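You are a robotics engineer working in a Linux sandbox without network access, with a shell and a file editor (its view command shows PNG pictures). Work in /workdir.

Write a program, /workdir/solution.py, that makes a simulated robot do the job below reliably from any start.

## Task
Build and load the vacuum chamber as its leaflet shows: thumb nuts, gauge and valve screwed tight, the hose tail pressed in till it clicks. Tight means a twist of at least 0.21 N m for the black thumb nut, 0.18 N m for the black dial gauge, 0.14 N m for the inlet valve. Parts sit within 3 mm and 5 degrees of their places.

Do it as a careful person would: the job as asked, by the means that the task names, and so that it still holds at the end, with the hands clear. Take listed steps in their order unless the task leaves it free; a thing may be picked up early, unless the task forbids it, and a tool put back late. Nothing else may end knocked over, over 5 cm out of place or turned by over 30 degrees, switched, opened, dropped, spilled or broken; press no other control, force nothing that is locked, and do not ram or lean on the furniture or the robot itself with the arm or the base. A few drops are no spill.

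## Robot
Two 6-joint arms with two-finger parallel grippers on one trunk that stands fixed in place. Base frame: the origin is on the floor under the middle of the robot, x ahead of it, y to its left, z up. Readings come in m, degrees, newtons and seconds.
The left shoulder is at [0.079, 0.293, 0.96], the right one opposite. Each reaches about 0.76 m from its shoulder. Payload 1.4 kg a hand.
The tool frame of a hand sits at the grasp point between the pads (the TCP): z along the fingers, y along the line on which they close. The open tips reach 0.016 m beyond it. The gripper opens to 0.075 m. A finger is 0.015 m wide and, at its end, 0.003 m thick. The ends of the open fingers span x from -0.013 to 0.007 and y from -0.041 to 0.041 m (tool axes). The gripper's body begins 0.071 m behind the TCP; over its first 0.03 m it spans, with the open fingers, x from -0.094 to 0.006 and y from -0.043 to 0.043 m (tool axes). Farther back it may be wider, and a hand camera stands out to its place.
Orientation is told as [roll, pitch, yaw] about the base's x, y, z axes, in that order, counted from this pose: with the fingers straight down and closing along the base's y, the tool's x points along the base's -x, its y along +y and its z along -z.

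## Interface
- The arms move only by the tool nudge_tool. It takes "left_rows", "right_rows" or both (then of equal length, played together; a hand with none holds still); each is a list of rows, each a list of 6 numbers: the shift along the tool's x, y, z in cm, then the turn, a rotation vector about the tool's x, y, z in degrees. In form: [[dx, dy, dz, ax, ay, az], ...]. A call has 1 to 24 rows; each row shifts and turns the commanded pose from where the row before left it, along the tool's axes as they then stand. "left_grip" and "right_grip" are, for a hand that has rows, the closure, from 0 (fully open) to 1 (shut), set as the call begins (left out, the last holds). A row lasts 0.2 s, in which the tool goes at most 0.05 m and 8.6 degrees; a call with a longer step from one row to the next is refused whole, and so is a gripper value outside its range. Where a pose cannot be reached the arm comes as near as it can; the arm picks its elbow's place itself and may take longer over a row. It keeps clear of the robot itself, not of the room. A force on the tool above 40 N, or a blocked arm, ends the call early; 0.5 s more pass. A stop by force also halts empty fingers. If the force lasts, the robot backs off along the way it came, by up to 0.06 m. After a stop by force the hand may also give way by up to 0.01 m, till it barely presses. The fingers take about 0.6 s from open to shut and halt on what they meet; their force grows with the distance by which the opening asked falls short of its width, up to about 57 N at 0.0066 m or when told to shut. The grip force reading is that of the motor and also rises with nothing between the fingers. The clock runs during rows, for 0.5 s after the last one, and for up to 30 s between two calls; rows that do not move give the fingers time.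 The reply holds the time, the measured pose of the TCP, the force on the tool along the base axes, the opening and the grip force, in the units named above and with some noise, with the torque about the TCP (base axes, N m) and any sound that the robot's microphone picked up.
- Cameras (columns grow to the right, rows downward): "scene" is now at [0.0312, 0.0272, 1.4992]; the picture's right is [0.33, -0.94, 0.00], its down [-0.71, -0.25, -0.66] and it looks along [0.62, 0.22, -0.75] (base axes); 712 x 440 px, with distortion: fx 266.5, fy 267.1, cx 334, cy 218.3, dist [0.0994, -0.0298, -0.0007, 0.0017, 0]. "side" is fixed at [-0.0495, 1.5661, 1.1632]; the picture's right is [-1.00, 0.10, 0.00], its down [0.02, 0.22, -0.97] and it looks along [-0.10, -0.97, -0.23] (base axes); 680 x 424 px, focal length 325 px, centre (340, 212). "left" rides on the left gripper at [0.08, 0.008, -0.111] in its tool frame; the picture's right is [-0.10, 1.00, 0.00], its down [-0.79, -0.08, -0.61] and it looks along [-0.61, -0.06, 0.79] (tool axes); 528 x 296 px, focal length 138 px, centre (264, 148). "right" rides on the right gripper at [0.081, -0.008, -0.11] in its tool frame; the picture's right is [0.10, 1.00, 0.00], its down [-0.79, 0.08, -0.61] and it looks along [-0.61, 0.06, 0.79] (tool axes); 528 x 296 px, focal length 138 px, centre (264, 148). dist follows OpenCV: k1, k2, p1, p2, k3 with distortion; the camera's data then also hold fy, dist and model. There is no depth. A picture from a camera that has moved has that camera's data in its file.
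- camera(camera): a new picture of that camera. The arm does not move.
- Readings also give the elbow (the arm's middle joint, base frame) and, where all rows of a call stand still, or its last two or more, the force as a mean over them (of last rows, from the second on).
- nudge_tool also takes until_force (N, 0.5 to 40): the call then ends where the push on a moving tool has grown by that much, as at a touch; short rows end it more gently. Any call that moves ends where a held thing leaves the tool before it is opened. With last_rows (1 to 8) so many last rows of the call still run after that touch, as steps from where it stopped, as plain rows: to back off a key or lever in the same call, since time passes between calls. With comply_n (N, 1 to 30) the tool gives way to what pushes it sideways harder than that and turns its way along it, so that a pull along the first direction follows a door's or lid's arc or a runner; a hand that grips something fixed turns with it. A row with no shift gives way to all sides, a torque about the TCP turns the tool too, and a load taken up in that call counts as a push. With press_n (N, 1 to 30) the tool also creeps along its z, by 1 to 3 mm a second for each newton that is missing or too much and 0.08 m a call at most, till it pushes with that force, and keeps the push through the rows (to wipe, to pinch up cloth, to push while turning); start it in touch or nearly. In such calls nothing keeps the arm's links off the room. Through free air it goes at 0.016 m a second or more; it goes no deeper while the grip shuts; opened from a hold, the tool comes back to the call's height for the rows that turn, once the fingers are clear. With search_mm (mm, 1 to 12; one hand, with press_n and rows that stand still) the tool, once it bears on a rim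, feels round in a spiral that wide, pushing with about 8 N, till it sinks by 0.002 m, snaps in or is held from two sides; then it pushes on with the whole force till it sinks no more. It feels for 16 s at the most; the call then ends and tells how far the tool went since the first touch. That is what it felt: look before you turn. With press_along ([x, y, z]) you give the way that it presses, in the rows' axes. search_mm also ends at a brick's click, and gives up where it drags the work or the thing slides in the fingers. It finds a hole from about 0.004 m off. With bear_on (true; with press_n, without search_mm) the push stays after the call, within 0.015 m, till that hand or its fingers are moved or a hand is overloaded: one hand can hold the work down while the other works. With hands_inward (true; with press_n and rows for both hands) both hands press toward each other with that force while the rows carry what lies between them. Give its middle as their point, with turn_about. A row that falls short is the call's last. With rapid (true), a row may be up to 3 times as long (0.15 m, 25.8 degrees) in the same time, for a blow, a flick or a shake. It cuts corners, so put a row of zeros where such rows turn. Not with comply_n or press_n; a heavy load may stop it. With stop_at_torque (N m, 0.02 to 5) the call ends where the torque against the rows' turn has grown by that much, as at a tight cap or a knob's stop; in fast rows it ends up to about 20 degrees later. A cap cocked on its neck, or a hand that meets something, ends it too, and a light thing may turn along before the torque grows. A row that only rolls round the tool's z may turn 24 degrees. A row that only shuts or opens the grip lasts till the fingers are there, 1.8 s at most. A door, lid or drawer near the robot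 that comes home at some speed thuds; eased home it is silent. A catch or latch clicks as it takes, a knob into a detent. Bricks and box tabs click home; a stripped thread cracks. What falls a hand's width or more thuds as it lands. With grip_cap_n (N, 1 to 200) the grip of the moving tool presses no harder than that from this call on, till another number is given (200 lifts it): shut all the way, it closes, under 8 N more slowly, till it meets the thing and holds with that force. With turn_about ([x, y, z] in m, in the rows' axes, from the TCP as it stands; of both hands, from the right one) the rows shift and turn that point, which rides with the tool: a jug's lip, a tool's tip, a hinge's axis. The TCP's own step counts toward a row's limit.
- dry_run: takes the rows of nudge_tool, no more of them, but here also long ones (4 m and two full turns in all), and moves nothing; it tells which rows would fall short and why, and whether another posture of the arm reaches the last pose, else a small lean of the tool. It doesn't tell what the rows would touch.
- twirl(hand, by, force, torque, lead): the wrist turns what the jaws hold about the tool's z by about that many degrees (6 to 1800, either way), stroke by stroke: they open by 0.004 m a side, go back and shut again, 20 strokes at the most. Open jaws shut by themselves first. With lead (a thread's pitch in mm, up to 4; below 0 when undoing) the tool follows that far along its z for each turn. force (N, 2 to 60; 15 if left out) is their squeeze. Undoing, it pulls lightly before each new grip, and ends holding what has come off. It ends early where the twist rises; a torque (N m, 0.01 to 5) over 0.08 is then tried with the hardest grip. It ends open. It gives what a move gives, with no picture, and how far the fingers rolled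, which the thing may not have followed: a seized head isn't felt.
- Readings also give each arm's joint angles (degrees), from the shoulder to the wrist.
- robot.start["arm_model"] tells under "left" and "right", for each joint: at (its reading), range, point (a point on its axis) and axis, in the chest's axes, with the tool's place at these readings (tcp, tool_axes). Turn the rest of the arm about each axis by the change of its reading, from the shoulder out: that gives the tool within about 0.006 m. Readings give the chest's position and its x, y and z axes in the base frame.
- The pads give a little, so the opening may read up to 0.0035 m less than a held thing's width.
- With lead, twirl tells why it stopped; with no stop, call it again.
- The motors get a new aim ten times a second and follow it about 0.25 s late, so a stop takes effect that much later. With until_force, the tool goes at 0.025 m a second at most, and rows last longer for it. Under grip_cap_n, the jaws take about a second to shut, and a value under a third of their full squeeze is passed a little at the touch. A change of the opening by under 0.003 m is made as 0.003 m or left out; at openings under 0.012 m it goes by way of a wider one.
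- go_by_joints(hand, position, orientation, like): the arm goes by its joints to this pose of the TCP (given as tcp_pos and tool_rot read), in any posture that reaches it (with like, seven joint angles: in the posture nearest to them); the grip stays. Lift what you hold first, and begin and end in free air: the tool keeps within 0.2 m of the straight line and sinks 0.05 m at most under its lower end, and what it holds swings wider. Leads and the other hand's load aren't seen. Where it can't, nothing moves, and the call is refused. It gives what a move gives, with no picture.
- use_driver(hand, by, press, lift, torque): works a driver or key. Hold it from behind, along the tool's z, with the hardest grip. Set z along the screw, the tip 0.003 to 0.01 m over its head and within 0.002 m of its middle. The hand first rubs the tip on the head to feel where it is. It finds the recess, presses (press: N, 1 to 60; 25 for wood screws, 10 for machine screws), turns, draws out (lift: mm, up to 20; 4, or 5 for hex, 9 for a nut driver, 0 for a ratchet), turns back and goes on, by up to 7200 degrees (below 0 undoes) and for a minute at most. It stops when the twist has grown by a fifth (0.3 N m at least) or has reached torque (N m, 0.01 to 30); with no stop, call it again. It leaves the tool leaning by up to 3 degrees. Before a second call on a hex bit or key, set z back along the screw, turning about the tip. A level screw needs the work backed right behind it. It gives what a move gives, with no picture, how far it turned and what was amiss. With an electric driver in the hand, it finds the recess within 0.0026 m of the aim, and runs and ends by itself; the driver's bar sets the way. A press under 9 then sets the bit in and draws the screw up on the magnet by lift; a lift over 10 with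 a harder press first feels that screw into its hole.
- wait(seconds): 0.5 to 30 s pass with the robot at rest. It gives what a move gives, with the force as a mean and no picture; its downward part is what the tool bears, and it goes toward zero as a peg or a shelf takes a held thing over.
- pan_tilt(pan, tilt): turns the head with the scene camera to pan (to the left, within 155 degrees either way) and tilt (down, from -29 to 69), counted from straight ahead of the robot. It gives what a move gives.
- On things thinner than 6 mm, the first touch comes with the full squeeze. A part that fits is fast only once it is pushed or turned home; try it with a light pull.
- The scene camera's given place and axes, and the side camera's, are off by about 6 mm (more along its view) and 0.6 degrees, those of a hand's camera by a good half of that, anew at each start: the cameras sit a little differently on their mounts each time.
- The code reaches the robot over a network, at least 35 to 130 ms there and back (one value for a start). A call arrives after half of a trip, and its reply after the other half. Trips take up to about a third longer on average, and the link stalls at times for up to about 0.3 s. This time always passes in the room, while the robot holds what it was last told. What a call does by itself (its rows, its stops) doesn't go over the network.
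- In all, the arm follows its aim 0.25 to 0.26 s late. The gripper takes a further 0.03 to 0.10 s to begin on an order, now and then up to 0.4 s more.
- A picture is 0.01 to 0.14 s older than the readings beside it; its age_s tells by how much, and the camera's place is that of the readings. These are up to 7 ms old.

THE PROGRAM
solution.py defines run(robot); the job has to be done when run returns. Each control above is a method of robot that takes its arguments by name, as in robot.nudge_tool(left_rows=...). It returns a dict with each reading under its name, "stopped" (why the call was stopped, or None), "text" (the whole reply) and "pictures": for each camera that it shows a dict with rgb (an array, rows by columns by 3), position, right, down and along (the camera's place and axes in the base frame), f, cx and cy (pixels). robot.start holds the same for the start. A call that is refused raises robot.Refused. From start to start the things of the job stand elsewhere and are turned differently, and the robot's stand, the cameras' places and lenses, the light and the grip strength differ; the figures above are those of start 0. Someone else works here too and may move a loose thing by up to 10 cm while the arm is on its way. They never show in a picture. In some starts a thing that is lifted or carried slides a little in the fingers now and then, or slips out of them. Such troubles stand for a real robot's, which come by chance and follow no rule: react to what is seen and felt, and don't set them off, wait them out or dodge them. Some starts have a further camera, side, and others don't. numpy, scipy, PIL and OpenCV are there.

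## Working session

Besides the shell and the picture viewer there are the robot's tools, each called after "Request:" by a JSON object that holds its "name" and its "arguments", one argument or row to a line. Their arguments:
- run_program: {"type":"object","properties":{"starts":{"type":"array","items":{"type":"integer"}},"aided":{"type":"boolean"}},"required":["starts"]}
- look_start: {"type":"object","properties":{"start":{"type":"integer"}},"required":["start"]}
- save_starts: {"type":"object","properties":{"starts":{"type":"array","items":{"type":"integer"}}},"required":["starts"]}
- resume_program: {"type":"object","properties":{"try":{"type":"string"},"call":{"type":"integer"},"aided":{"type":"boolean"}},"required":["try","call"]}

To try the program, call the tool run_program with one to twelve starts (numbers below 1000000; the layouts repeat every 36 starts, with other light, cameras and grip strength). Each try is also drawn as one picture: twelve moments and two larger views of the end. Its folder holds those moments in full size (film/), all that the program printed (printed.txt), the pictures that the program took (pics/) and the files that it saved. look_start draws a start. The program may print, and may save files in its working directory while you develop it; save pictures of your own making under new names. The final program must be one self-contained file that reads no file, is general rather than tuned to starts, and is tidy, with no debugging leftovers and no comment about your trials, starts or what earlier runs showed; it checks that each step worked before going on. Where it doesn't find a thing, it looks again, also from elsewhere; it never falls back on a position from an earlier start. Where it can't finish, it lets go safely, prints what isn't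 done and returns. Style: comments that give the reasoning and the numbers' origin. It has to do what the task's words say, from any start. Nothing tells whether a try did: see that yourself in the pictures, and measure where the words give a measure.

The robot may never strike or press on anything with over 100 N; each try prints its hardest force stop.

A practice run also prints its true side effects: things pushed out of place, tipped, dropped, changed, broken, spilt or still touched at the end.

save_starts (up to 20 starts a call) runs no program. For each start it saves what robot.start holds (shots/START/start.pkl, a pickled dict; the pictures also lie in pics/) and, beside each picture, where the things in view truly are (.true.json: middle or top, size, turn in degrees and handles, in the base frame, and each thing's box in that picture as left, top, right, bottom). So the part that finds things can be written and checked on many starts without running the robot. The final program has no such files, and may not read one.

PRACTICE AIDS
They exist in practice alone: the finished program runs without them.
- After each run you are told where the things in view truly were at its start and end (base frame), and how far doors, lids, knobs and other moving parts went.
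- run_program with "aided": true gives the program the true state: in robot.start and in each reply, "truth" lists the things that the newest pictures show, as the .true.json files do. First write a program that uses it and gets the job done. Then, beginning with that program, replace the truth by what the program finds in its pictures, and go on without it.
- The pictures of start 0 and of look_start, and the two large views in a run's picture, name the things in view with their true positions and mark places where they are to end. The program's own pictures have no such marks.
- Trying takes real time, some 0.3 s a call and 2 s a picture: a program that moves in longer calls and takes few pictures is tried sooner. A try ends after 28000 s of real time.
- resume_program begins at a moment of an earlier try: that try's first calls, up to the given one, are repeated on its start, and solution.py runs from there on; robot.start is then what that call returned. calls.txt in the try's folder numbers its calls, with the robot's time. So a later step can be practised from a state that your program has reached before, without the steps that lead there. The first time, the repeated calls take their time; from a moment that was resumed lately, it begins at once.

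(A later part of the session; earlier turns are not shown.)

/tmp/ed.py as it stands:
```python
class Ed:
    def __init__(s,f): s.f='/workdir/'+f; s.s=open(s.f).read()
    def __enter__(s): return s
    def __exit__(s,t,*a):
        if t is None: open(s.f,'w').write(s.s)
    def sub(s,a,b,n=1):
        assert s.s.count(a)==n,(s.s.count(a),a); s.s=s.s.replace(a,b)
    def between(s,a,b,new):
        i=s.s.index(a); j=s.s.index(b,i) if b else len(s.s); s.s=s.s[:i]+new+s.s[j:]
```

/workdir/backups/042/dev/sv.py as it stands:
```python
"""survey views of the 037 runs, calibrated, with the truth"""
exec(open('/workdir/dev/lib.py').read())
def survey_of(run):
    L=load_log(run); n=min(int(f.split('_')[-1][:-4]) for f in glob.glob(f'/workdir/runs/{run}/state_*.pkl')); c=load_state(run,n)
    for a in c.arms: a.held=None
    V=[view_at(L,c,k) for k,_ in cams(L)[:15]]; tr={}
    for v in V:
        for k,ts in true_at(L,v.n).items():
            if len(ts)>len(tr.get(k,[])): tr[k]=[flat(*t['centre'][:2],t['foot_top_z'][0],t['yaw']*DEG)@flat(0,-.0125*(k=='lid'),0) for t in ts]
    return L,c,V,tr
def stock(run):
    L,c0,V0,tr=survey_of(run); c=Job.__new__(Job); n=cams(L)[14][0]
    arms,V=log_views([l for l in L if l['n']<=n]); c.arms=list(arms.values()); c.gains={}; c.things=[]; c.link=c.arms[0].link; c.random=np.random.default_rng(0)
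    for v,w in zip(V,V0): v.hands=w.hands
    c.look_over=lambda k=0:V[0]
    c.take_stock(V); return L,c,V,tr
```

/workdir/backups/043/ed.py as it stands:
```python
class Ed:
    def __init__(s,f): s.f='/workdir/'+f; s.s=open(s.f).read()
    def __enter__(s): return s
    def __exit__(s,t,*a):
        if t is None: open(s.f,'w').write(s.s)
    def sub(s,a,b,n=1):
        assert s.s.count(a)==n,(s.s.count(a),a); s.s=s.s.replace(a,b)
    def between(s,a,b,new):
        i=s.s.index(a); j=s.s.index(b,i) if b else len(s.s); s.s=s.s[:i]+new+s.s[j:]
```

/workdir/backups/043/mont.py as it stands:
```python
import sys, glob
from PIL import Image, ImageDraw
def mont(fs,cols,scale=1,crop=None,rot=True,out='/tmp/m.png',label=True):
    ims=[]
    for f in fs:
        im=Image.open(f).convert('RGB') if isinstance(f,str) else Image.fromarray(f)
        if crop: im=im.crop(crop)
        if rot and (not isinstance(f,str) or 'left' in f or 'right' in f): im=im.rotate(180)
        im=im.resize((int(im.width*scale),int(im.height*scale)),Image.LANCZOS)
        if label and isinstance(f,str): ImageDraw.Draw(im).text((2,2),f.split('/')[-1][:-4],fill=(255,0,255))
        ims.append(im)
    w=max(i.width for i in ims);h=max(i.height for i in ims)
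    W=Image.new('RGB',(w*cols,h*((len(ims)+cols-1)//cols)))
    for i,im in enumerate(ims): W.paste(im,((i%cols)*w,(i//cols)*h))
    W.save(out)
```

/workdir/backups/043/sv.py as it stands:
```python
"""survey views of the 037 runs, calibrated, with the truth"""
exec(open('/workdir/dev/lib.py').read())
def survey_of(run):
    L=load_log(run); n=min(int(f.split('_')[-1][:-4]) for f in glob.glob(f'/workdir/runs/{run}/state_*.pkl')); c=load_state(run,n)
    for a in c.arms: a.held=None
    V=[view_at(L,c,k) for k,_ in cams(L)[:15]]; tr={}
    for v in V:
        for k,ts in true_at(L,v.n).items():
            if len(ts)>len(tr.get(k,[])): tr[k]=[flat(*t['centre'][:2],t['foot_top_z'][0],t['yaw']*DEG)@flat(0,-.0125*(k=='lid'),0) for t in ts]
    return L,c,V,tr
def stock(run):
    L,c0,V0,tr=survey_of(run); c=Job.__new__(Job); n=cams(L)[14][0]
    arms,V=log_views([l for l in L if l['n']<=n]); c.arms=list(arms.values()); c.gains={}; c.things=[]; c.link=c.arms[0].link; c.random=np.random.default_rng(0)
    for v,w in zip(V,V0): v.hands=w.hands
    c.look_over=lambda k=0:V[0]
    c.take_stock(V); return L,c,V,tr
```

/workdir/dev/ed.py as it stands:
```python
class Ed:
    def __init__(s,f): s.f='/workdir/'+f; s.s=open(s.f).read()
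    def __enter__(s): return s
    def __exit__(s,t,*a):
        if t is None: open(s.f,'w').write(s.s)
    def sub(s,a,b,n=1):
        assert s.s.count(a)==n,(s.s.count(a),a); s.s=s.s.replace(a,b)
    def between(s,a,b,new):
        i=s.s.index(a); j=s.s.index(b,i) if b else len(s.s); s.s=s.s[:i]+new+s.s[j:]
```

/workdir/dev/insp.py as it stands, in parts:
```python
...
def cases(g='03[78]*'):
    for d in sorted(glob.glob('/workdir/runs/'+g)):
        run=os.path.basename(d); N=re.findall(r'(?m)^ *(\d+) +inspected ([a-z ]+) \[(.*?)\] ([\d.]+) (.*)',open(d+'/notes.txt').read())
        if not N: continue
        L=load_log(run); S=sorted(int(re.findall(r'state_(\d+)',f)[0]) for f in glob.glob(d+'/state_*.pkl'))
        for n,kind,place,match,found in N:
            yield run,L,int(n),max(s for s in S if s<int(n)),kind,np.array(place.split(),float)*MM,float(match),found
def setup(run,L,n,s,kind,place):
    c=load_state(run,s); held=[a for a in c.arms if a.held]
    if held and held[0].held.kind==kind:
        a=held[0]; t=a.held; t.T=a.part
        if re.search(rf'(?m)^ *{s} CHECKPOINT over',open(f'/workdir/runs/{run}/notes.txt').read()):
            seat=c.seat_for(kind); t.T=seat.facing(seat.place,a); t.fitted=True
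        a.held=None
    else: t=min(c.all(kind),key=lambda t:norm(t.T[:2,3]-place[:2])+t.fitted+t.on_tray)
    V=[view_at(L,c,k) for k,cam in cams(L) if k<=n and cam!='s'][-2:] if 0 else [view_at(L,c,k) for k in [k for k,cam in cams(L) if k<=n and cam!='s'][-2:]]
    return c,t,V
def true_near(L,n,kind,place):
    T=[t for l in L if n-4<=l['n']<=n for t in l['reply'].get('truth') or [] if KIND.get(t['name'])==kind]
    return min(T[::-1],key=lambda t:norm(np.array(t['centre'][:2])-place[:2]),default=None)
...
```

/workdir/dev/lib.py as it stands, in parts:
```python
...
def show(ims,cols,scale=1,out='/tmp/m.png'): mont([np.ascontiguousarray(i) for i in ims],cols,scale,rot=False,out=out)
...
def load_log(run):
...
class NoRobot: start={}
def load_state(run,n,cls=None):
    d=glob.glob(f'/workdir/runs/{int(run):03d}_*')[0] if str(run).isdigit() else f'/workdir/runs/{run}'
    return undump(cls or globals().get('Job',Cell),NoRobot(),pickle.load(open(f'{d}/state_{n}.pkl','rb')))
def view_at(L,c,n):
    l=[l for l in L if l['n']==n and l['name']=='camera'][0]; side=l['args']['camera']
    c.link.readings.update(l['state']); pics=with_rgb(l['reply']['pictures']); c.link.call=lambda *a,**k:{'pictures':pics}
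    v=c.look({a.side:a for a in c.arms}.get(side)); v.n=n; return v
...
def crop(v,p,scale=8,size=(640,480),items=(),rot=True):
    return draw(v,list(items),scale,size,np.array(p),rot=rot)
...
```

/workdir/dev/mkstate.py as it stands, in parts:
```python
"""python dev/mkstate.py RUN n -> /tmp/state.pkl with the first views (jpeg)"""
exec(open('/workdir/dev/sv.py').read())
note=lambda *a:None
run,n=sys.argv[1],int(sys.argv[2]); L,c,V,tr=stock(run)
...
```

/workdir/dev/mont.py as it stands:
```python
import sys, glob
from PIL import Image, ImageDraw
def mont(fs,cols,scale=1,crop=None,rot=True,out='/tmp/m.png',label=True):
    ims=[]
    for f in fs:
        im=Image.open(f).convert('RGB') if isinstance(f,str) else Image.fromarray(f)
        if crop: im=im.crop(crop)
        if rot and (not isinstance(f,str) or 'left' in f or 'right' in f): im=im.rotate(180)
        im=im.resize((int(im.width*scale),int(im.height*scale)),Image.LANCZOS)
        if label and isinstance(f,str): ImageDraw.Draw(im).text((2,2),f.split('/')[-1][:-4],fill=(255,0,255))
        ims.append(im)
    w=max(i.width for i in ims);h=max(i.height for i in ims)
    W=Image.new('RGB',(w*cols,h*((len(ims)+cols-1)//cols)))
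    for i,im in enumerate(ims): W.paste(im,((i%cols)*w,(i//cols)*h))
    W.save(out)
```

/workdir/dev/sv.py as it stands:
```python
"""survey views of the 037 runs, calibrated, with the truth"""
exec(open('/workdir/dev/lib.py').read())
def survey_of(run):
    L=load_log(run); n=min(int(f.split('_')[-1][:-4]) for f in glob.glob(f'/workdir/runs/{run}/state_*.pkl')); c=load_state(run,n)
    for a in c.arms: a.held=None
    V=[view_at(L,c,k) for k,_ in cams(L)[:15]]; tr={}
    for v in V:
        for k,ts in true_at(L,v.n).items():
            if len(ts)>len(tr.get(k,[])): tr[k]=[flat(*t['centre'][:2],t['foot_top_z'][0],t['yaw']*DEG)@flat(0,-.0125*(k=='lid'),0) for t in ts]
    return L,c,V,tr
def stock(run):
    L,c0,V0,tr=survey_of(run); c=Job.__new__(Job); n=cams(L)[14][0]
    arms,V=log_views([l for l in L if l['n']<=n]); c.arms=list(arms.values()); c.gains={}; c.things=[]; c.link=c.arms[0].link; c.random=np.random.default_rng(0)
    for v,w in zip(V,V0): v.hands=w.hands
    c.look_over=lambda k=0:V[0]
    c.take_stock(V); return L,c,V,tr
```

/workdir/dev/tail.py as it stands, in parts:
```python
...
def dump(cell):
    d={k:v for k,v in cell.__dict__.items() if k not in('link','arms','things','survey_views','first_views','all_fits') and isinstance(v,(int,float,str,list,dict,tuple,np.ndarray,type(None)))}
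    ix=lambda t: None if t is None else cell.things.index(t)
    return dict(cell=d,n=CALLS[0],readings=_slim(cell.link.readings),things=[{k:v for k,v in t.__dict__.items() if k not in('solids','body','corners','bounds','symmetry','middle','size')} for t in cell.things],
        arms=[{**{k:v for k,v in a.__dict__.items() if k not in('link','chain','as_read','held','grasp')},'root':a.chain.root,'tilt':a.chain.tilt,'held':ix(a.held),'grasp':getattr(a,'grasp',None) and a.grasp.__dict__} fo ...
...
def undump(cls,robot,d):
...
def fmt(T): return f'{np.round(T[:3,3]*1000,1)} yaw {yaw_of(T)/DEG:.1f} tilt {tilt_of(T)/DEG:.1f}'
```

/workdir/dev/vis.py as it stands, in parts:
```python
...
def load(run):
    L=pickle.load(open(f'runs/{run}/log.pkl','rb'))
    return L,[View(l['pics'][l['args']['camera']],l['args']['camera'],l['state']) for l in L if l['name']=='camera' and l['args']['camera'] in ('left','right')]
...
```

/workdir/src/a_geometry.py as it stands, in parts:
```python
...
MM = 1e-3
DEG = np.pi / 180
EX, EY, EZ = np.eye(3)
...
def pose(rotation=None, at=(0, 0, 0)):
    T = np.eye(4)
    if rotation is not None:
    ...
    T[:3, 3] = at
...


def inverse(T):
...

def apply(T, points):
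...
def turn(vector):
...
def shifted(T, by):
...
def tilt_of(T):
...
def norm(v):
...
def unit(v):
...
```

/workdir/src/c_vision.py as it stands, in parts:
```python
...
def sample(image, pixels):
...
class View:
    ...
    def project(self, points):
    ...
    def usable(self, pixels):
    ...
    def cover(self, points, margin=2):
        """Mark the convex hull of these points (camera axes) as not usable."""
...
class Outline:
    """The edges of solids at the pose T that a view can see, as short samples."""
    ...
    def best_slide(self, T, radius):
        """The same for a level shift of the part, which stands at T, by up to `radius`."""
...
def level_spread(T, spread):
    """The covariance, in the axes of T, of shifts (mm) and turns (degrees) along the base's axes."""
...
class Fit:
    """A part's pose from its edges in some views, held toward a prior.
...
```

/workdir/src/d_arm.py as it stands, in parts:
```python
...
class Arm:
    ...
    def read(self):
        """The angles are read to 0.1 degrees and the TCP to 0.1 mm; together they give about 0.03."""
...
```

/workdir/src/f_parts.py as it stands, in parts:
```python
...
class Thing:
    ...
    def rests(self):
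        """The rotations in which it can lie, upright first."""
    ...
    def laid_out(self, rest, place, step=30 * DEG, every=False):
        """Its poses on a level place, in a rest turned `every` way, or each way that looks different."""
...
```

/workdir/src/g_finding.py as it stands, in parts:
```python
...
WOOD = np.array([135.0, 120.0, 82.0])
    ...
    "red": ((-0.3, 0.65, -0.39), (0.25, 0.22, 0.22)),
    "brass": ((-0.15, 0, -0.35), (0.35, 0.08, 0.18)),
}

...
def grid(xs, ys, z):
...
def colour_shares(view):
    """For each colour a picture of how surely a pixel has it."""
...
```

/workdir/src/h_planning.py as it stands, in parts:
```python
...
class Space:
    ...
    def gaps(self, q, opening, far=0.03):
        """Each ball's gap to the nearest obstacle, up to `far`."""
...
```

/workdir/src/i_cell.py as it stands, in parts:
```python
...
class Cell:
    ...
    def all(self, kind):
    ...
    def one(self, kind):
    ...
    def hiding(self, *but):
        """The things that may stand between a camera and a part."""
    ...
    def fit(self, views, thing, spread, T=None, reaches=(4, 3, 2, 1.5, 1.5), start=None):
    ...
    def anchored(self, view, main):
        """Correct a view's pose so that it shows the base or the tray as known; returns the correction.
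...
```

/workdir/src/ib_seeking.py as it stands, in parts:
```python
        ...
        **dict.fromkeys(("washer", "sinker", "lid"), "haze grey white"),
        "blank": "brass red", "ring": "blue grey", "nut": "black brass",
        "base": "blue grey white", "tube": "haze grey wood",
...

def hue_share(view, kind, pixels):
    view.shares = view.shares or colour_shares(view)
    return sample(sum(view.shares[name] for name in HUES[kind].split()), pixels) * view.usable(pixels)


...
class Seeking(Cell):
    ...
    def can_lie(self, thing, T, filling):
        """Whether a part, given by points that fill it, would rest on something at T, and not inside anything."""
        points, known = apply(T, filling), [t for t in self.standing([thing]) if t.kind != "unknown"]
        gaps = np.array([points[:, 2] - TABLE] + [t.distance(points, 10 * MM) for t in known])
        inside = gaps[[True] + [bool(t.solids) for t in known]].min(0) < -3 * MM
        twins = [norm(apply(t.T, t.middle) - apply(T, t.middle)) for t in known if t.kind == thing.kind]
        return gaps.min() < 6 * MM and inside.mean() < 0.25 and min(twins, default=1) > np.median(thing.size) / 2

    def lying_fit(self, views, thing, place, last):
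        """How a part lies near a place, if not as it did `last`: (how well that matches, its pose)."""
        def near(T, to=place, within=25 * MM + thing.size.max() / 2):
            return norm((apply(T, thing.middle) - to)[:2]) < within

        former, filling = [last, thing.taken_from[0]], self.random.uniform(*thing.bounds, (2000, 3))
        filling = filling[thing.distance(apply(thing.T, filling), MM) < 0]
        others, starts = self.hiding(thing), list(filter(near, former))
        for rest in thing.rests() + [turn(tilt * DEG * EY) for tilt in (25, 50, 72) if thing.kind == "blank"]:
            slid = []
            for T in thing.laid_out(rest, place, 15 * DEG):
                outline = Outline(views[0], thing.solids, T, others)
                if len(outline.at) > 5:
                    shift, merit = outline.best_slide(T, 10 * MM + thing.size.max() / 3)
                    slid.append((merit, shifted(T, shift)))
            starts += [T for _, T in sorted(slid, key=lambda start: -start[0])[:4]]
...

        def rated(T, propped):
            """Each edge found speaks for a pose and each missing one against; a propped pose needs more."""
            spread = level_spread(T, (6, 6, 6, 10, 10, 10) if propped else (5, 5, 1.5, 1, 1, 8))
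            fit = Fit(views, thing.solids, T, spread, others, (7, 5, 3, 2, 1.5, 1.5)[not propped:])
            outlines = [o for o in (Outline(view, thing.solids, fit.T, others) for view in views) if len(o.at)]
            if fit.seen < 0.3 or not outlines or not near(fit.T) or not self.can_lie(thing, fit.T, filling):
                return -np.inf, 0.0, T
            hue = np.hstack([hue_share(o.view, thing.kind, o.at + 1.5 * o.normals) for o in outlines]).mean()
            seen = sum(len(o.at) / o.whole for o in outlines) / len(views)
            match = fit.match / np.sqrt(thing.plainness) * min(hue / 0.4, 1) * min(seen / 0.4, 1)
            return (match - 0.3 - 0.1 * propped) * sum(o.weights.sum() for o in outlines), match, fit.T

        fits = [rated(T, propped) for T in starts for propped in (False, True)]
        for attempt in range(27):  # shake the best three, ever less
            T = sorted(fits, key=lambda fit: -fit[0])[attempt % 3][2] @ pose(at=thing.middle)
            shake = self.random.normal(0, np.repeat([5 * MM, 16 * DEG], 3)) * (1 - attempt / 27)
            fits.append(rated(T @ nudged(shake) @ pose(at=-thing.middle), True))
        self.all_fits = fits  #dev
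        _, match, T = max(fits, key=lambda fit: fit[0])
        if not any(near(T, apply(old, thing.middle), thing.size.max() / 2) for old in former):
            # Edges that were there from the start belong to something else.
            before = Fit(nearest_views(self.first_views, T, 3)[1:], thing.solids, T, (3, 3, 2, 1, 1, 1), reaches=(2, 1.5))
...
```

View /tmp/m.png

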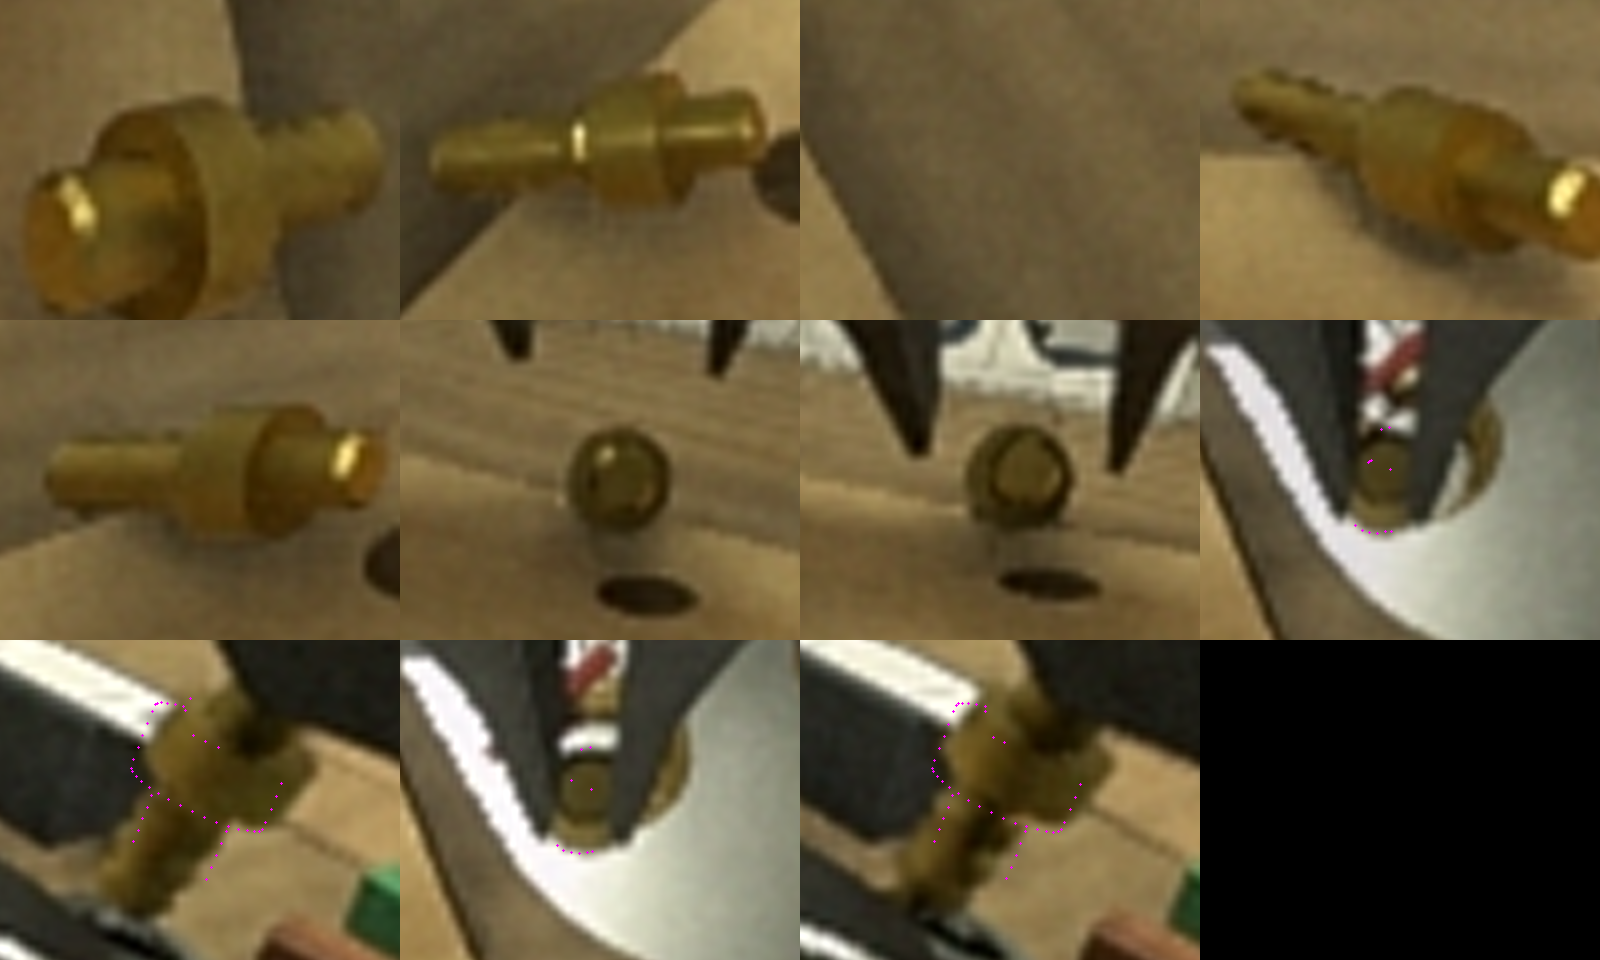

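```bash
cd /workdir && rm -f /tmp/m.png; cat > /tmp/t2.py <<'EOF'
exec(open('/workdir/dev/lib.py').read())
run='044_start84'; L=load_log(run); c=undump(Job,NoRobot(),pickle.load(open('/tmp/state.pkl','rb')))
for a in c.arms: a.held=None
t=c.one('tail'); ims=[]
for view, gone in itertools.product(c.first_views, c.things):
    if norm((gone.T - gone.first_T)[:3, 3]) > 20 * MM: view.cover(apply(inverse(view.T) @ gone.first_T, gone.corners), 3)
for ns,place in (((1039,1042),[512.17,-77.38,758.83]),((1052,1055),[517,-90,758.83]),((1073,1076),[493,-90,758.83])):
    V=[view_at(L,c,n) for n in ns]; m,T=c.lying_fit(V,t,np.array(place)*MM,t.T); print(ns,round(m,2),fmt(T))
    best={}
    for r,m,T in sorted(c.all_fits,key=lambda f:-f[0]): best.setdefault(T[0,2]>0,(r,m,T))
    for k,(r,m,T) in best.items():
        print('   ',k,round(r,1),round(m,2),T[:3,3]*1000,T[:3,2])
        for v in V: ims.append(crop(v,[.538,-.088,.765],4,(260,200),[(t.solids,T)]))
    for v in V:
        w=copy.copy(v); w.rgb=np.uint8(np.dstack([colour_shares(v)[k] for k in('brass','pale','wood')])*255); ims.append(crop(w,[.538,-.088,.765],4,(260,200)))
show(ims,6)
EOF
python /tmp/t2.py
```

```text
(1039, 1042) 0.51 [540.1 -90.6 764.8] yaw -151.4 tilt 90.5
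    False 32.7 0.51 [540.06 -90.59 764.77] [-0.88 -0.48 -0.01]
    True 11.9 0.38 [526.57 -99.67 765.8 ] [ 0.86  0.49 -0.12]
(1052, 1055) 0.44 [523.3 -99.3 765.6] yaw 26.9 tilt 90.8
    True 21.8 0.44 [523.28 -99.26 765.56] [ 0.89  0.45 -0.01]
    False 5.4 0.43 [533.08 -90.76 763.56] [-0.55 -0.82  0.13]
(1073, 1076) 0.5 [ 514.6 -118.1  758.9] yaw 78.3 tilt 75.2
    True 12.8 0.5 [ 514.65 -118.09  758.93] [0.47 0.85 0.26]
    False -9.8 0.24 [511.97 -91.68 769.23] [-0.01 -0.01  1.  ]
```

View /tmp/m.png

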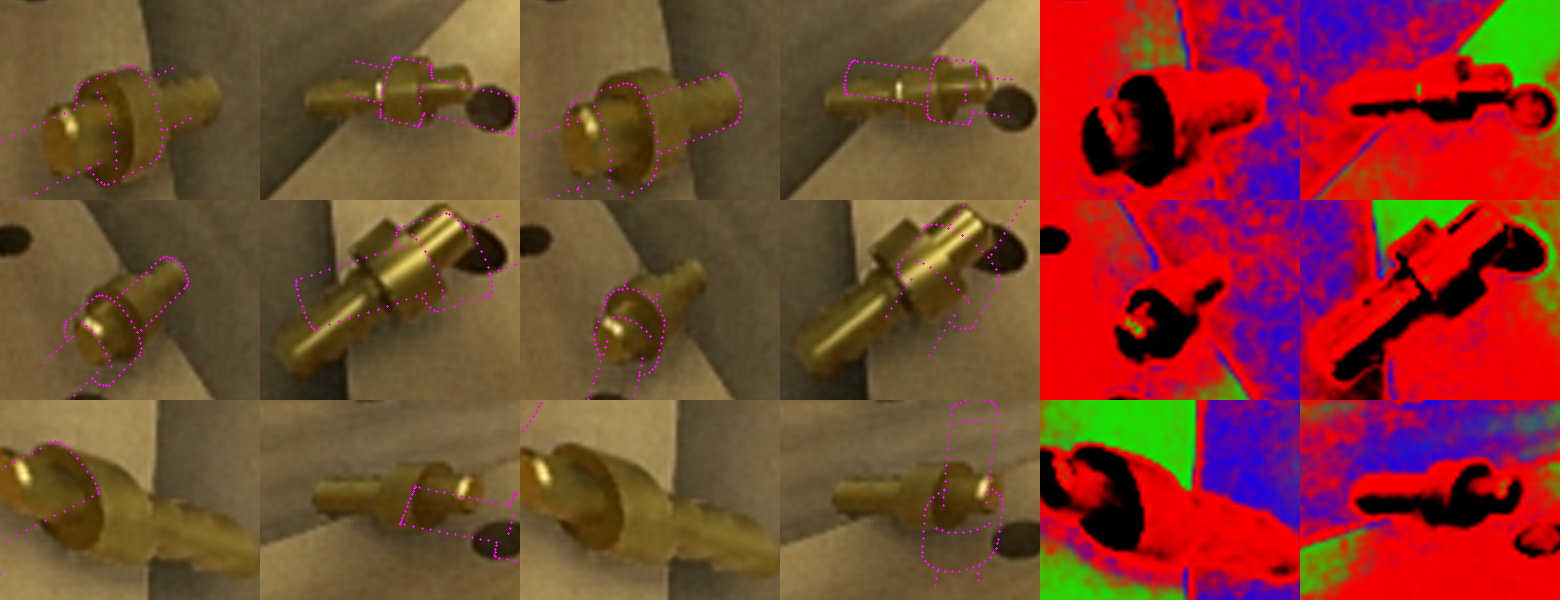

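```bash
cd /workdir && cat dev/insp.py; cat > /tmp/t3.py <<'EOF'
exec(open('/workdir/dev/sv.py').read())
note=lambda *a:None
def logc(v,px):
    r,g,b=np.log((sample(cv2.GaussianBlur(v.rgb*v.gains,(0,0),.6),px).clip(0)+3)/(WOOD+3)).T
    return np.column_stack([(r+g+b)/3,r-g,b-(r+g)/2])
for s in (74,77,80,81,82,83,84,87,92):
    run=f'043_start{s}'; L=load_log(run); N=open(f'runs/{run}/notes.txt').read().split('\n')
    out={}
    for kind in ('tail','valve','blank'):
        k=[i for i,l in enumerate(N) if f'sight {kind}' in l][0]; n=int(N[k].split()[0])
        m=max(int(f.split('_')[-1][:-4]) for f in glob.glob(f'runs/{run}/state_*.pkl') if int(f.split('_')[-1][:-4])<n); c=load_state(run,m)
        v=view_at(L,c,n); c.anchored(v,c.one('tray')); t=c.one(kind); o=Outline(v,t.solids[:3],t.T,c.hiding(t))
        out[kind]=logc(v,o.at+1.5*o.normals)
        if kind=='tail':
            tr=c.one('tray'); px=v.project(apply(tr.T,grid(np.arange(-130,140,10),(25,35,88),18)*MM)); out['tray']=logc(v,px[v.usable(px)])
    print(s,*[f'{k} {np.percentile(x[:,0],[50])} {np.median(x[:,1]):.2f} {np.percentile(x[:,2],[10,50,90])}'.replace('  ',' ') for k,x in out.items()],sep=' | ')
EOF
sed -i 's/^note=lambda/np.set_printoptions(precision=2)\nnote=lambda/' /tmp/t3.py; python /tmp/t3.py
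```

```text
"""cases of inspections in the kept runs"""
exec(open('/workdir/dev/lib.py').read())
import re
def cases(g='03[78]*'):
    for d in sorted(glob.glob('/workdir/runs/'+g)):
        run=os.path.basename(d); N=re.findall(r'(?m)^ *(\d+) +inspected ([a-z ]+) \[(.*?)\] ([\d.]+) (.*)',open(d+'/notes.txt').read())
        if not N: continue
        L=load_log(run); S=sorted(int(re.findall(r'state_(\d+)',f)[0]) for f in glob.glob(d+'/state_*.pkl'))
        for n,kind,place,match,found in N:
            yield run,L,int(n),max(s for s in S if s<int(n)),kind,np.array(place.split(),float)*MM,float(match),found
def setup(run,L,n,s,kind,place):
    c=load_state(run,s); held=[a for a in c.arms if a.held]
    if held and held[0].held.kind==kind:
        a=held[0]; t=a.held; t.T=a.part
        if re.search(rf'(?m)^ *{s} CHECKPOINT over',open(f'/workdir/runs/{run}/notes.txt').read()):
            seat=c.seat_for(kind); t.T=seat.facing(seat.place,a); t.fitted=True
        a.held=None
    else: t=min(c.all(kind),key=lambda t:norm(t.T[:2,3]-place[:2])+t.fitted+t.on_tray)
    V=[view_at(L,c,k) for k,cam in cams(L) if k<=n and cam!='s'][-2:] if 0 else [view_at(L,c,k) for k in [k for k,cam in cams(L) if k<=n and cam!='s'][-2:]]
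    return c,t,V
def true_near(L,n,kind,place):
    T=[t for l in L if n-4<=l['n']<=n for t in l['reply'].get('truth') or [] if KIND.get(t['name'])==kind]
    return min(T[::-1],key=lambda t:norm(np.array(t['centre'][:2])-place[:2]),default=None)
if __name__=='__main__' and sys.argv[0].endswith('insp.py'):
    for run,L,n,s,kind,place,match,found in cases():
        t=true_near(L,n,kind,place); print(run[1:3]+run[9:].rjust(3),n,kind,np.round(place[:2]*1000),match,found,'| true',t and (np.round(np.array(t['centre'])*1000).tolist(),t['tilt']))
74 | tail [-0.6] 0.19 [-1.52 -0.96 -0.27] | tray [0.29] 0.03 [-0.19 -0.11 -0.08] | valve [-0.32] 0.08 [-1.21 -0.17 0.25] | blank [-0.11] 0.13 [-0.4 -0.25 -0.13]
77 | tail [-0.71] 0.20 [-1.37 -0.98 -0.51] | tray [0.23] 0.05 [-0.24 -0.17 -0.13] | valve [-0.21] 0.09 [-0.9 -0.16 0.21] | blank [-0.09] 0.14 [-0.39 -0.28 -0.21]
80 | tail [-0.75] 0.17 [-1.33 -0.94 -0.38] | tray [0.25] 0.03 [-0.2 -0.14 -0.09] | valve [-0.38] 0.06 [-1.06 -0.2  0.22] | blank [-0.17] 0.13 [-0.38 -0.25 -0.17]
81 | tail [-0.66] 0.21 [-1.27 -0.97 -0.56] | tray [0.3] 0.04 [-0.2 -0.15 -0.12] | valve [-0.36] 0.12 [-0.95 -0.26 0.14] | blank [0.04] 0.13 [-0.33 -0.24 -0.18]
82 | tail [-0.67] 0.19 [-1.35 -1.03 -0.39] | tray [0.27] 0.02 [-0.18 -0.13 -0.09] | valve [-0.46] 0.13 [-1.07 -0.24 0.2 ] | blank [-0.14] 0.12 [-0.38 -0.27 -0.16]
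83 | tail [-0.54] 0.23 [-1.41 -1.01 -0.57] | tray [0.35] 0.07 [-0.24 -0.16 -0.12] | valve [-0.12] 0.12 [-1.05 -0.19 0.21] | blank [0.1] 0.16 [-0.4 -0.29 -0.22]
84 | tail [-0.9] 0.21 [-1.77 -1.24 -0.49] | tray [0.31] 0.05 [-0.23 -0.18 -0.14] | valve [-0.37] 0.08 [-1.37 -0.2  0.22] | blank [-0.19] 0.14 [-0.44 -0.32 -0.17]
87 | tail [-0.77] 0.21 [-1.47 -1.09 -0.71] | tray [0.23] 0.04 [-0.22 -0.15 -0.12] | valve [-0.48] 0.14 [-1.07 -0.26 0.19] | blank [-0.11] 0.16 [-0.44 -0.3 -0.21]
92 | tail [-0.52] 0.21 [-1.49 -0.98 -0.58] | tray [0.33] 0.07 [-0.24 -0.19 -0.15] | valve [-0.42] 0.16 [-1.09 -0.34 0.16] | blank [-0.04] 0.16 [-0.43 -0.31 -0.22]
```

```bash
cd /workdir && cat > /tmp/e2.py <<'EOF'
exec(open('dev/ed.py').read())
with Ed('src/g_finding.py') as e:
    e.sub('''    "brass": ((-0.15, 0, -0.35), (0.35, 0.08, 0.18)),
''','''    "maple": ((-0.15, 0, -0.35), (0.35, 0.08, 0.18)),
    "brass": ((-0.65, 0.2, -1.05), (0.45, 0.1, 0.3)),
''')
with Ed('src/ib_seeking.py') as e:
    e.between('        "blank": "brass red"','\n\ndef hue_share','''        "blank": "maple red", "ring": "blue grey", "nut": "black maple brass",
        "base": "blue grey white", "tube": "haze grey wood",
        "valve": "brass maple red grey", "gauge": "black white grey brass",
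        "tail": "brass brass maple"}  # from afar, thin brass blurs to maple's colour
''')
    e.sub('''    def lying_fit(self, views, thing, place, last):
''','''    def lying_guesses(self, view, thing, place):
        """For each way in which a part can lie, the four poses near a place that suit a picture's edges best."""
        others, guesses = self.hiding(thing), []
        for rest in thing.rests() + [turn(tilt * DEG * EY) for tilt in PROPPED.get(thing.kind, ())]:
            slid = []
            for T in thing.laid_out(rest, place, 15 * DEG):
                outline = Outline(view, thing.solids, T, others)
                if len(outline.at) > 5:
                    shift, merit = outline.best_slide(T, 10 * MM + thing.size.max() / 3)
                    slid.append((merit, shifted(T, shift)))
            guesses += [T for _, T in sorted(slid, key=lambda guess: -guess[0])[:4]]
        return guesses

    def lying_fit(self, views, thing, place, last):
''')
    e.between('        others, starts = self.hiding(thing), list(filter(near, former))','        def rated(T, propped):','''        others = self.hiding(thing)

''')
    e.sub('''        fits = [rated(T, propped) for T in starts for propped in (False, True)]
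''','''        fits, foot = [(-np.inf, 0.0, last)], place
        for view, starts in ((views[0], list(filter(near, former))), (views[-1], [])):  # then round the best so far
            # The tray's outline is the same either way round.
            fits += [rated(T, propped) for T in starts + self.lying_guesses(view, thing, foot)
                     for propped in (False, True) if thing.kind != "tray" or T[:3, 0] @ last[:3, 0] > 0]
            _, match, T = max(fits, key=lambda fit: fit[0])
            foot = np.r_[apply(T, thing.middle)[:2], apply(T, thing.corners)[:, 2].min()] if match > 0.25 else place
''')
    e.sub('''def hue_share(view''','''PROPPED = {"blank": (25, 50, 72), "tail": (70, 115)}  # further tilts at which a part may lie against something


def hue_share(view''')
    e.sub('''maple's colour


PROPPED''','''maple's colour
PROPPED''')
EOF
cp -r src /tmp/src_old; python /tmp/e2.py; sed -n 1,25p src/ib_seeking.py; sed -i "s/('brass','pale','wood')/('brass','maple','wood')/" /tmp/t2.py; rm -f /tmp/m.png; time python /tmp/t2.py; ls runs | cut -c1-3 | uniq | tr '\n' ' '; df -h /workdir | tail -1
```

```text
# ---------------------------------------------------------------------------
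# Finding a part again after it has fallen or has been moved. What differs from the first
# pictures, and has its colours, tells where to look; two close pictures tell how it lies.
# ---------------------------------------------------------------------------

HUES = {**{kind: paint[0][0] for kind, (_, paint) in PAINT.items()},
        **dict.fromkeys(("washer", "sinker", "lid"), "haze grey white"),
        "blank": "maple red", "ring": "blue grey", "nut": "black maple brass",
        "base": "blue grey white", "tube": "haze grey wood",
        "valve": "brass maple red grey", "gauge": "black white grey brass",
        "tail": "brass brass maple"}  # from afar, thin brass blurs to maple's colour
PROPPED = {"blank": (25, 50, 72), "tail": (70, 115)}  # further tilts at which a part may lie against something


def hue_share(view, kind, pixels):
    view.shares = view.shares or colour_shares(view)
    return sample(sum(view.shares[name] for name in HUES[kind].split()), pixels) * view.usable(pixels)


def changes(view, before, places):
    """How surely the places look different in two pictures; a pixel's shift between them doesn't count."""
    now, then = sample(view.colour(), view.project(places)), before.project(places)
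    low, high = (sample(spread(before.colour(), np.ones((3, 3))), then) for spread in (cv2.erode, cv2.dilate))
(1039, 1042) 0.56 [528.7 -91.8 773.5] yaw 29.7 tilt 115.3
    True 39.5 0.56 [528.66 -91.75 773.47] [ 0.79  0.45 -0.43]
    False 37.9 0.55 [538.61 -90.49 763.53] [-0.7  -0.63  0.35]
(1052, 1055) 0.66 [531.4 -96.2 768.5] yaw 21.9 tilt 110.6
    True 37.6 0.66 [531.41 -96.2  768.51] [ 0.76  0.54 -0.35]
    False 30.2 0.5 [547.52 -83.04 763.39] [-0.72 -0.7   0.02]
(1073, 1076) 0.41 [ 525.1 -102.9  768.4] yaw 58.8 tilt 90.4
    True 17.2 0.41 [ 525.05 -102.9   768.44] [ 0.52  0.86 -0.01]
    False 16.6 0.4 [528.85 -96.56 768.68] [-0.02  0.94  0.35]
002 003 004 005 006 007 008 009 010 011 013 014 015 016 017 018 019 020 021 022 023 024 025 026 027 028 029 030 031 032 033 034 035 036 037 038 039 040 041 042 043 044 fak /dev/vda        252G  5.8G   76G   8% /
real	0m19.569s
user	0m19.682s
sys	0m0.092s
```

View /tmp/m.png

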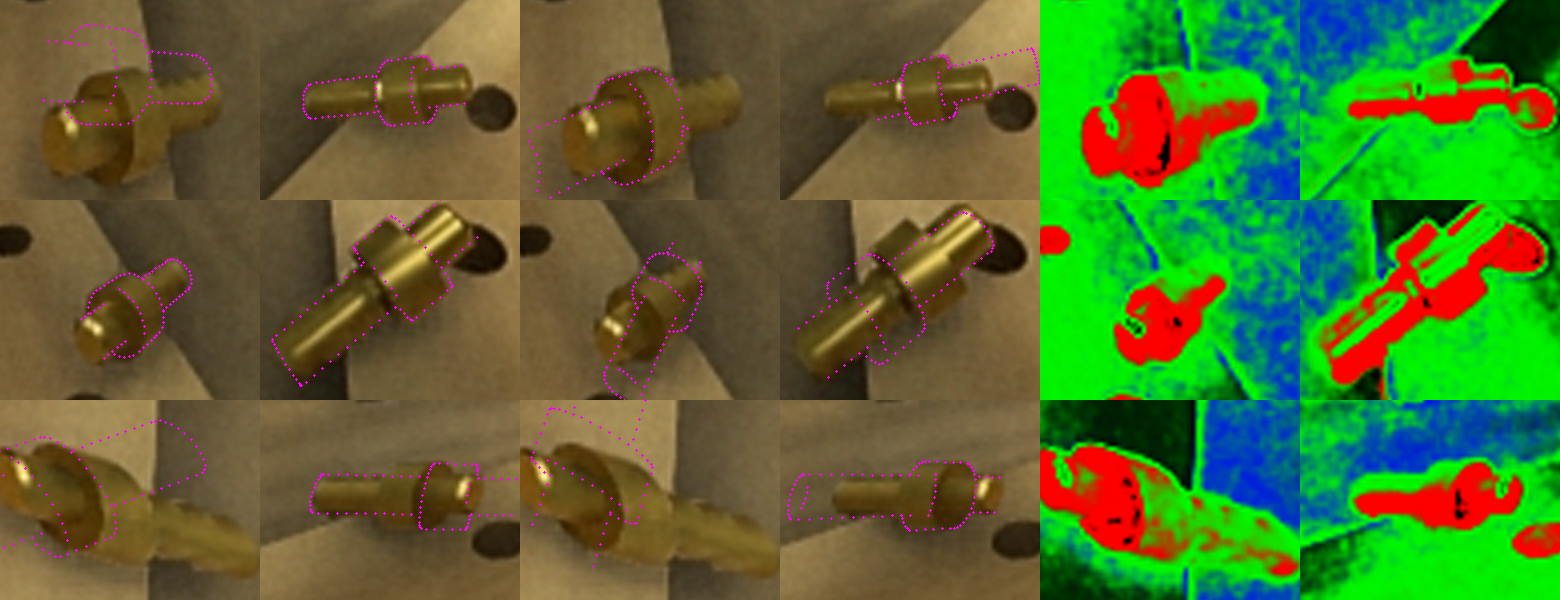

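```bash
cd /workdir && cat > /tmp/t4.py <<'EOF'
exec(open('/workdir/dev/lib.py').read())
run='044_start84'; L=load_log(run); c=undump(Job,NoRobot(),pickle.load(open('/tmp/state.pkl','rb')))
for a in c.arms: a.held=None
t=c.one('tail'); z=unit(np.array([.76,.54,-.35])); x=unit(np.cross(z,EZ)); T0=pose(np.column_stack([x,np.cross(z,x),z]),[.5314,-.0962,.7685])
for ns in ((1039,1042),(1052,1055),(1073,1076)):
    V=[view_at(L,c,n) for n in ns]
    for vs in (V,V[:1],V[1:]):
        f=max((Fit(vs,t.solids,shifted(T0,d*MM),level_spread(T0,(3,3,3,5,5,5)),(),(3,2,1.5,1.5)) for d in grid((-3,0,3),(-3,0,3),(-3,0,3))),key=lambda f:f.match)
        print(ns,len(vs),round(f.match,2),f.T[:3,3]*1000,f.T[:3,2])
EOF
python /tmp/t4.py
```

```text
(1039, 1042) 2 0.74 [531.49 -96.13 766.9 ] [ 0.77  0.54 -0.35]
(1039, 1042) 1 0.83 [531.61 -99.83 771.15] [ 0.74  0.57 -0.37]
(1039, 1042) 1 0.91 [531.4  -96.34 766.48] [ 0.77  0.54 -0.34]
(1052, 1055) 2 0.67 [529.83 -97.38 769.22] [ 0.77  0.55 -0.33]
(1052, 1055) 1 0.89 [529.77 -99.03 771.46] [ 0.74  0.56 -0.36]
(1052, 1055) 1 0.88 [531.97 -96.97 767.09] [ 0.76  0.54 -0.35]
(1073, 1076) 2 0.71 [529.18 -97.47 768.94] [ 0.74  0.56 -0.37]
(1073, 1076) 1 0.95 [528.62 -99.19 771.33] [ 0.74  0.56 -0.38]
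(1073, 1076) 1 0.79 [528.72 -95.79 769.18] [ 0.78  0.51 -0.37]
```

```bash
cd /workdir && cat > /tmp/e3.py <<'EOF'
exec(open('dev/ed.py').read())
with Ed('src/ib_seeking.py') as e:
    e.sub('''        for attempt in range(27):  # shake''','''        leaders = []
        for _, match, T in sorted(fits, key=lambda fit: -fit[0]):
            leaders += [T] * bool(match > 0.25 and all(tilt_of(inverse(T) @ other) > 40 * DEG for other in leaders))
        # A fit may suit only one picture, and be too near to that camera or too far.
        for T, view, step in itertools.product(leaders[:3], views, (-10, -7, -4, 4, 7, 10)):
            fits.append(rated(shifted(T, step * MM * unit(apply(T, thing.middle) - view.T[:3, 3])), True))
        for attempt in range(27):  # shake''')
EOF
python /tmp/e3.py; time python /tmp/t2.py
cat > dev/insp2.py <<'EOF'
import sys
src=sys.argv[1]
exec(open('/workdir/dev/insp.py').read().replace("exec(open('/workdir/dev/lib.py').read())","exec(open('/workdir/dev/lib.py').read().replace('/workdir/src/',src+'/'))"))
out={}
for g in ('03[789]*','04[0-3]*'):
  for run,L,n,s,kind,place,match,found in cases(g):
    tr=true_near(L,n,kind,place)
    if kind=='tail': tr=dict(centre=[.539,-.09,.765],tilt=110) if n<1140 else None
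    if not tr or norm(np.array(tr['centre'][:2])-place[:2])>.045: continue
    try: c,t,V=setup(run,L,n,s,kind,place)
    except Exception as e: continue
    c.first_views=[]; t0=time.time(); m,T=c.lying_fit(V,t,place,t.T)
    out[run,n]=(kind,m,norm(apply(T,t.middle)-tr['centre'])*1000,tilt_of(T)/DEG,tr['tilt'],time.time()-t0)
    pickle.dump(out,open(sys.argv[2],'wb'))
EOF
(timeout 560 python dev/insp2.py /tmp/src_old /tmp/old.pkl > /tmp/old.txt 2>&1 &) ; timeout 560 python dev/insp2.py /workdir/src /tmp/new.pkl | tail -3; tail -3 /tmp/old.txt
```

```text
(1039, 1042) 0.72 [531.6 -96.5 766. ] yaw 42.7 tilt 108.8
    True 46.1 0.72 [531.63 -96.55 766.04] [ 0.77  0.55 -0.32]
    False 37.9 0.55 [538.61 -90.49 763.53] [-0.7  -0.63  0.35]
(1052, 1055) 0.68 [529.9 -97.4 769.1] yaw 34.4 tilt 109.3
    True 41.0 0.68 [529.93 -97.41 769.07] [ 0.76  0.55 -0.33]
    False 30.2 0.5 [547.52 -83.04 763.39] [-0.72 -0.7   0.02]
(1073, 1076) 0.57 [537.  -91.8 765.5] yaw -150.2 tilt 74.5
    False 27.6 0.57 [536.99 -91.81 765.46] [-0.81 -0.53  0.27]
    True 17.2 0.41 [ 525.05 -102.9   768.44] [ 0.52  0.86 -0.01]
Still running in the background as job /tmp/bash_jobs.1000/8d0c815aa9e0 (pid 10824).
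real	0m23.616s
user	0m23.761s
sys	0m0.080s
```

```bash
cd /workdir && cat > /tmp/cmp.py <<'EOF'
import pickle
a,b=pickle.load(open('/tmp/old.pkl','rb')),pickle.load(open('/tmp/new.pkl','rb')); print(len(a),len(b))
for k in b:
    if k in a and (abs(a[k][1]-b[k][1])>.03 or abs(a[k][2]-b[k][2])>2 or b[k][2]>8): print(k[0][1:3],k[0][9:],k[1],a[k][0],'true tilt',a[k][4],'| old %.2f %.0fmm %.0f'%a[k][1:4],'| new %.2f %.0fmm %.0f'%b[k][1:4])
print('time',sum(a[k][5] for k in b if k in a),sum(b[k][5] for k in b),max((b[k][5],b[k][0]) for k in b))
EOF
python /tmp/cmp.py
```

```text
70 38
37 10 127 base true tilt 0 | old 0.43 11mm 1 | new 0.48 4mm 1
37 17 350 sinker true tilt 0 | old 0.83 4mm 0 | new 0.88 11mm 179
38 16 354 blank true tilt 0 | old 0.51 16mm 0 | new 0.51 16mm 0
38 16 371 blank true tilt 0 | old 0.44 39mm 89 | new 0.48 26mm 0
38 16 382 blank true tilt 0 | old 0.50 29mm 23 | new 0.56 38mm 80
38 16 388 blank true tilt 0 | old 0.61 20mm 1 | new 0.62 15mm 25
38 16 396 blank true tilt 0 | old 0.41 48mm 72 | new 0.60 72mm 88
38 16 403 blank true tilt 0 | old 0.41 52mm 25 | new 0.61 30mm 89
38 16 410 blank true tilt 0 | old 0.55 16mm 49 | new 0.53 23mm 1
38 4 279 sinker true tilt 125 | old 0.64 4mm 120 | new 0.67 6mm 120
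38 4 294 sinker true tilt 125 | old 0.46 3mm 126 | new 0.49 20mm 124
38 4 302 sinker true tilt 125 | old 0.70 6mm 128 | new 0.70 2mm 126
38 4 310 sinker true tilt 125 | old 0.84 4mm 126 | new 0.79 4mm 124
time 278.75277948379517 553.6093943119049 (26.82385540008545, 'cradle')
```

```bash
cd /workdir && cat > /tmp/e4.py <<'EOF'
exec(open('dev/ed.py').read())
with Ed('src/ib_seeking.py') as e:
    e.between('        inside = gaps[[True]','    def lying_guesses','''        depths = -gaps[[True] + [bool(t.solids) for t in known]].min(0)
        sunk = (depths > 3 * MM).mean() > 0.25 or (T[2, 2] < -0.7 and depths.max() > 6 * MM)  # upright, it may be in a hole
        twins = [norm(apply(t.T, t.middle) - apply(T, t.middle)) for t in known if t.kind == thing.kind]
        return gaps.min() < 6 * MM and not sunk and min(twins, default=1) > np.median(thing.size) / 2

''')
    e.sub('''        # A fit may suit only one picture, and be too near to that camera or too far.
        for T, view, step in itertools.product(leaders[:3], views, (-10, -7, -4, 4, 7, 10)):''','''        if thing.kind == "tail":  # turned end for end about its collar, it looks much the same
            leaders = [U for T in leaders for U in (T, T @ pose(turn(np.pi * EX), thing.solids[0].high * EZ))]
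        # A fit may suit only one picture, and be too near to that camera or too far.
        for T, view, step in itertools.product(leaders[:3], views, (-8, -4, 0, 4, 8)):''')
EOF
python /tmp/e4.py; python /tmp/t2.py
python - <<'EOF'
s=open('/workdir/dev/insp2.py').read()
s=s.replace("out={}\n","out={}; k=0\n").replace("    try: c,t,V","    k+=1\n    if k%2!=int(sys.argv[3]) or run=='038_start16': continue\n    try: c,t,V")
open('/workdir/dev/insp2.py','w').write(s)
EOF
export OMP_NUM_THREADS=1 OPENBLAS_NUM_THREADS=1; (timeout 500 python dev/insp2.py /workdir/src /tmp/new0.pkl 0 > /tmp/old.txt 2>&1 &) ; timeout 500 python dev/insp2.py /workdir/src /tmp/new1.pkl 1| tail -3; sleep 20
sed -i "s#pickle.load(open('/tmp/new.pkl','rb'))#dict(sorted({**pickle.load(open('/tmp/new0.pkl','rb')),**pickle.load(open('/tmp/new1.pkl','rb'))}.items()))#" /tmp/cmp.py; python /tmp/cmp.py
```

```text
(1039, 1042) 0.72 [531.6 -96.5 766. ] yaw 42.8 tilt 108.8
    True 46.1 0.72 [531.63 -96.55 766.03] [ 0.77  0.55 -0.32]
    False 37.9 0.55 [538.61 -90.49 763.53] [-0.7  -0.63  0.35]
(1052, 1055) 0.68 [529.9 -97.4 769.1] yaw 34.4 tilt 109.3
    True 41.0 0.68 [529.93 -97.41 769.07] [ 0.76  0.55 -0.33]
    False 30.2 0.5 [547.52 -83.04 763.39] [-0.72 -0.7   0.02]
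(1073, 1076) 0.41 [ 525.1 -102.9  768.4] yaw 58.8 tilt 90.4
    True 17.2 0.41 [ 525.05 -102.9   768.44] [ 0.52  0.86 -0.01]
    False 16.6 0.4 [528.85 -96.56 768.68] [-0.02  0.94  0.35]
70 61
37 0 510 sinker true tilt 0 | old 0.78 5mm 1 | new 0.89 6mm 1
37 10 127 base true tilt 0 | old 0.43 11mm 1 | new 0.48 4mm 1
38 4 279 sinker true tilt 125 | old 0.64 4mm 120 | new 0.67 6mm 120
38 4 294 sinker true tilt 125 | old 0.46 3mm 126 | new 0.49 20mm 124
38 4 302 sinker true tilt 125 | old 0.70 6mm 128 | new 0.70 2mm 126
38 4 310 sinker true tilt 125 | old 0.84 4mm 126 | new 0.79 4mm 124
39 16 524 ring true tilt 0 | old 0.72 3mm 3 | new 0.76 3mm 3
40 13 475 red gasket true tilt 0 | old 0.72 14mm 1 | new 0.72 14mm 1
40 13 510 red gasket true tilt 0 | old 0.60 23mm 1 | new 0.60 23mm 1
40 13 547 red gasket true tilt 0 | old 0.92 14mm 1 | new 0.92 15mm 0
40 13 576 red gasket true tilt 0 | old 0.71 12mm 1 | new 0.71 12mm 1
40 13 622 red gasket true tilt 0 | old 0.81 11mm 1 | new 0.81 12mm 1
40 13 641 red gasket true tilt 0 | old 0.65 17mm 0 | new 0.64 16mm 1
40 13 662 red gasket true tilt 0 | old 0.68 12mm 2 | new 0.68 12mm 2
40 13 725 red gasket true tilt 0 | old 0.88 13mm 1 | new 0.88 13mm 1
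40 13 754 red gasket true tilt 0 | old 0.80 10mm 0 | new 0.80 10mm 0
40 13 775 red gasket true tilt 0 | old 0.99 17mm 0 | new 0.99 17mm 0
40 13 845 red gasket true tilt 0 | old 0.68 13mm 2 | new 0.68 13mm 2
time 341.4190402030945 664.9336245059967 (25.44337272644043, 'sinker')
Traceback (most recent call last):
  File "/workdir/dev/insp2.py", line 6, in <module>
    for run,L,n,s,kind,place,match,found in cases(g):
                                            ~~~~~^^^
  File "<string>", line 10, in cases
ValueError: max() iterable argument is empty
```

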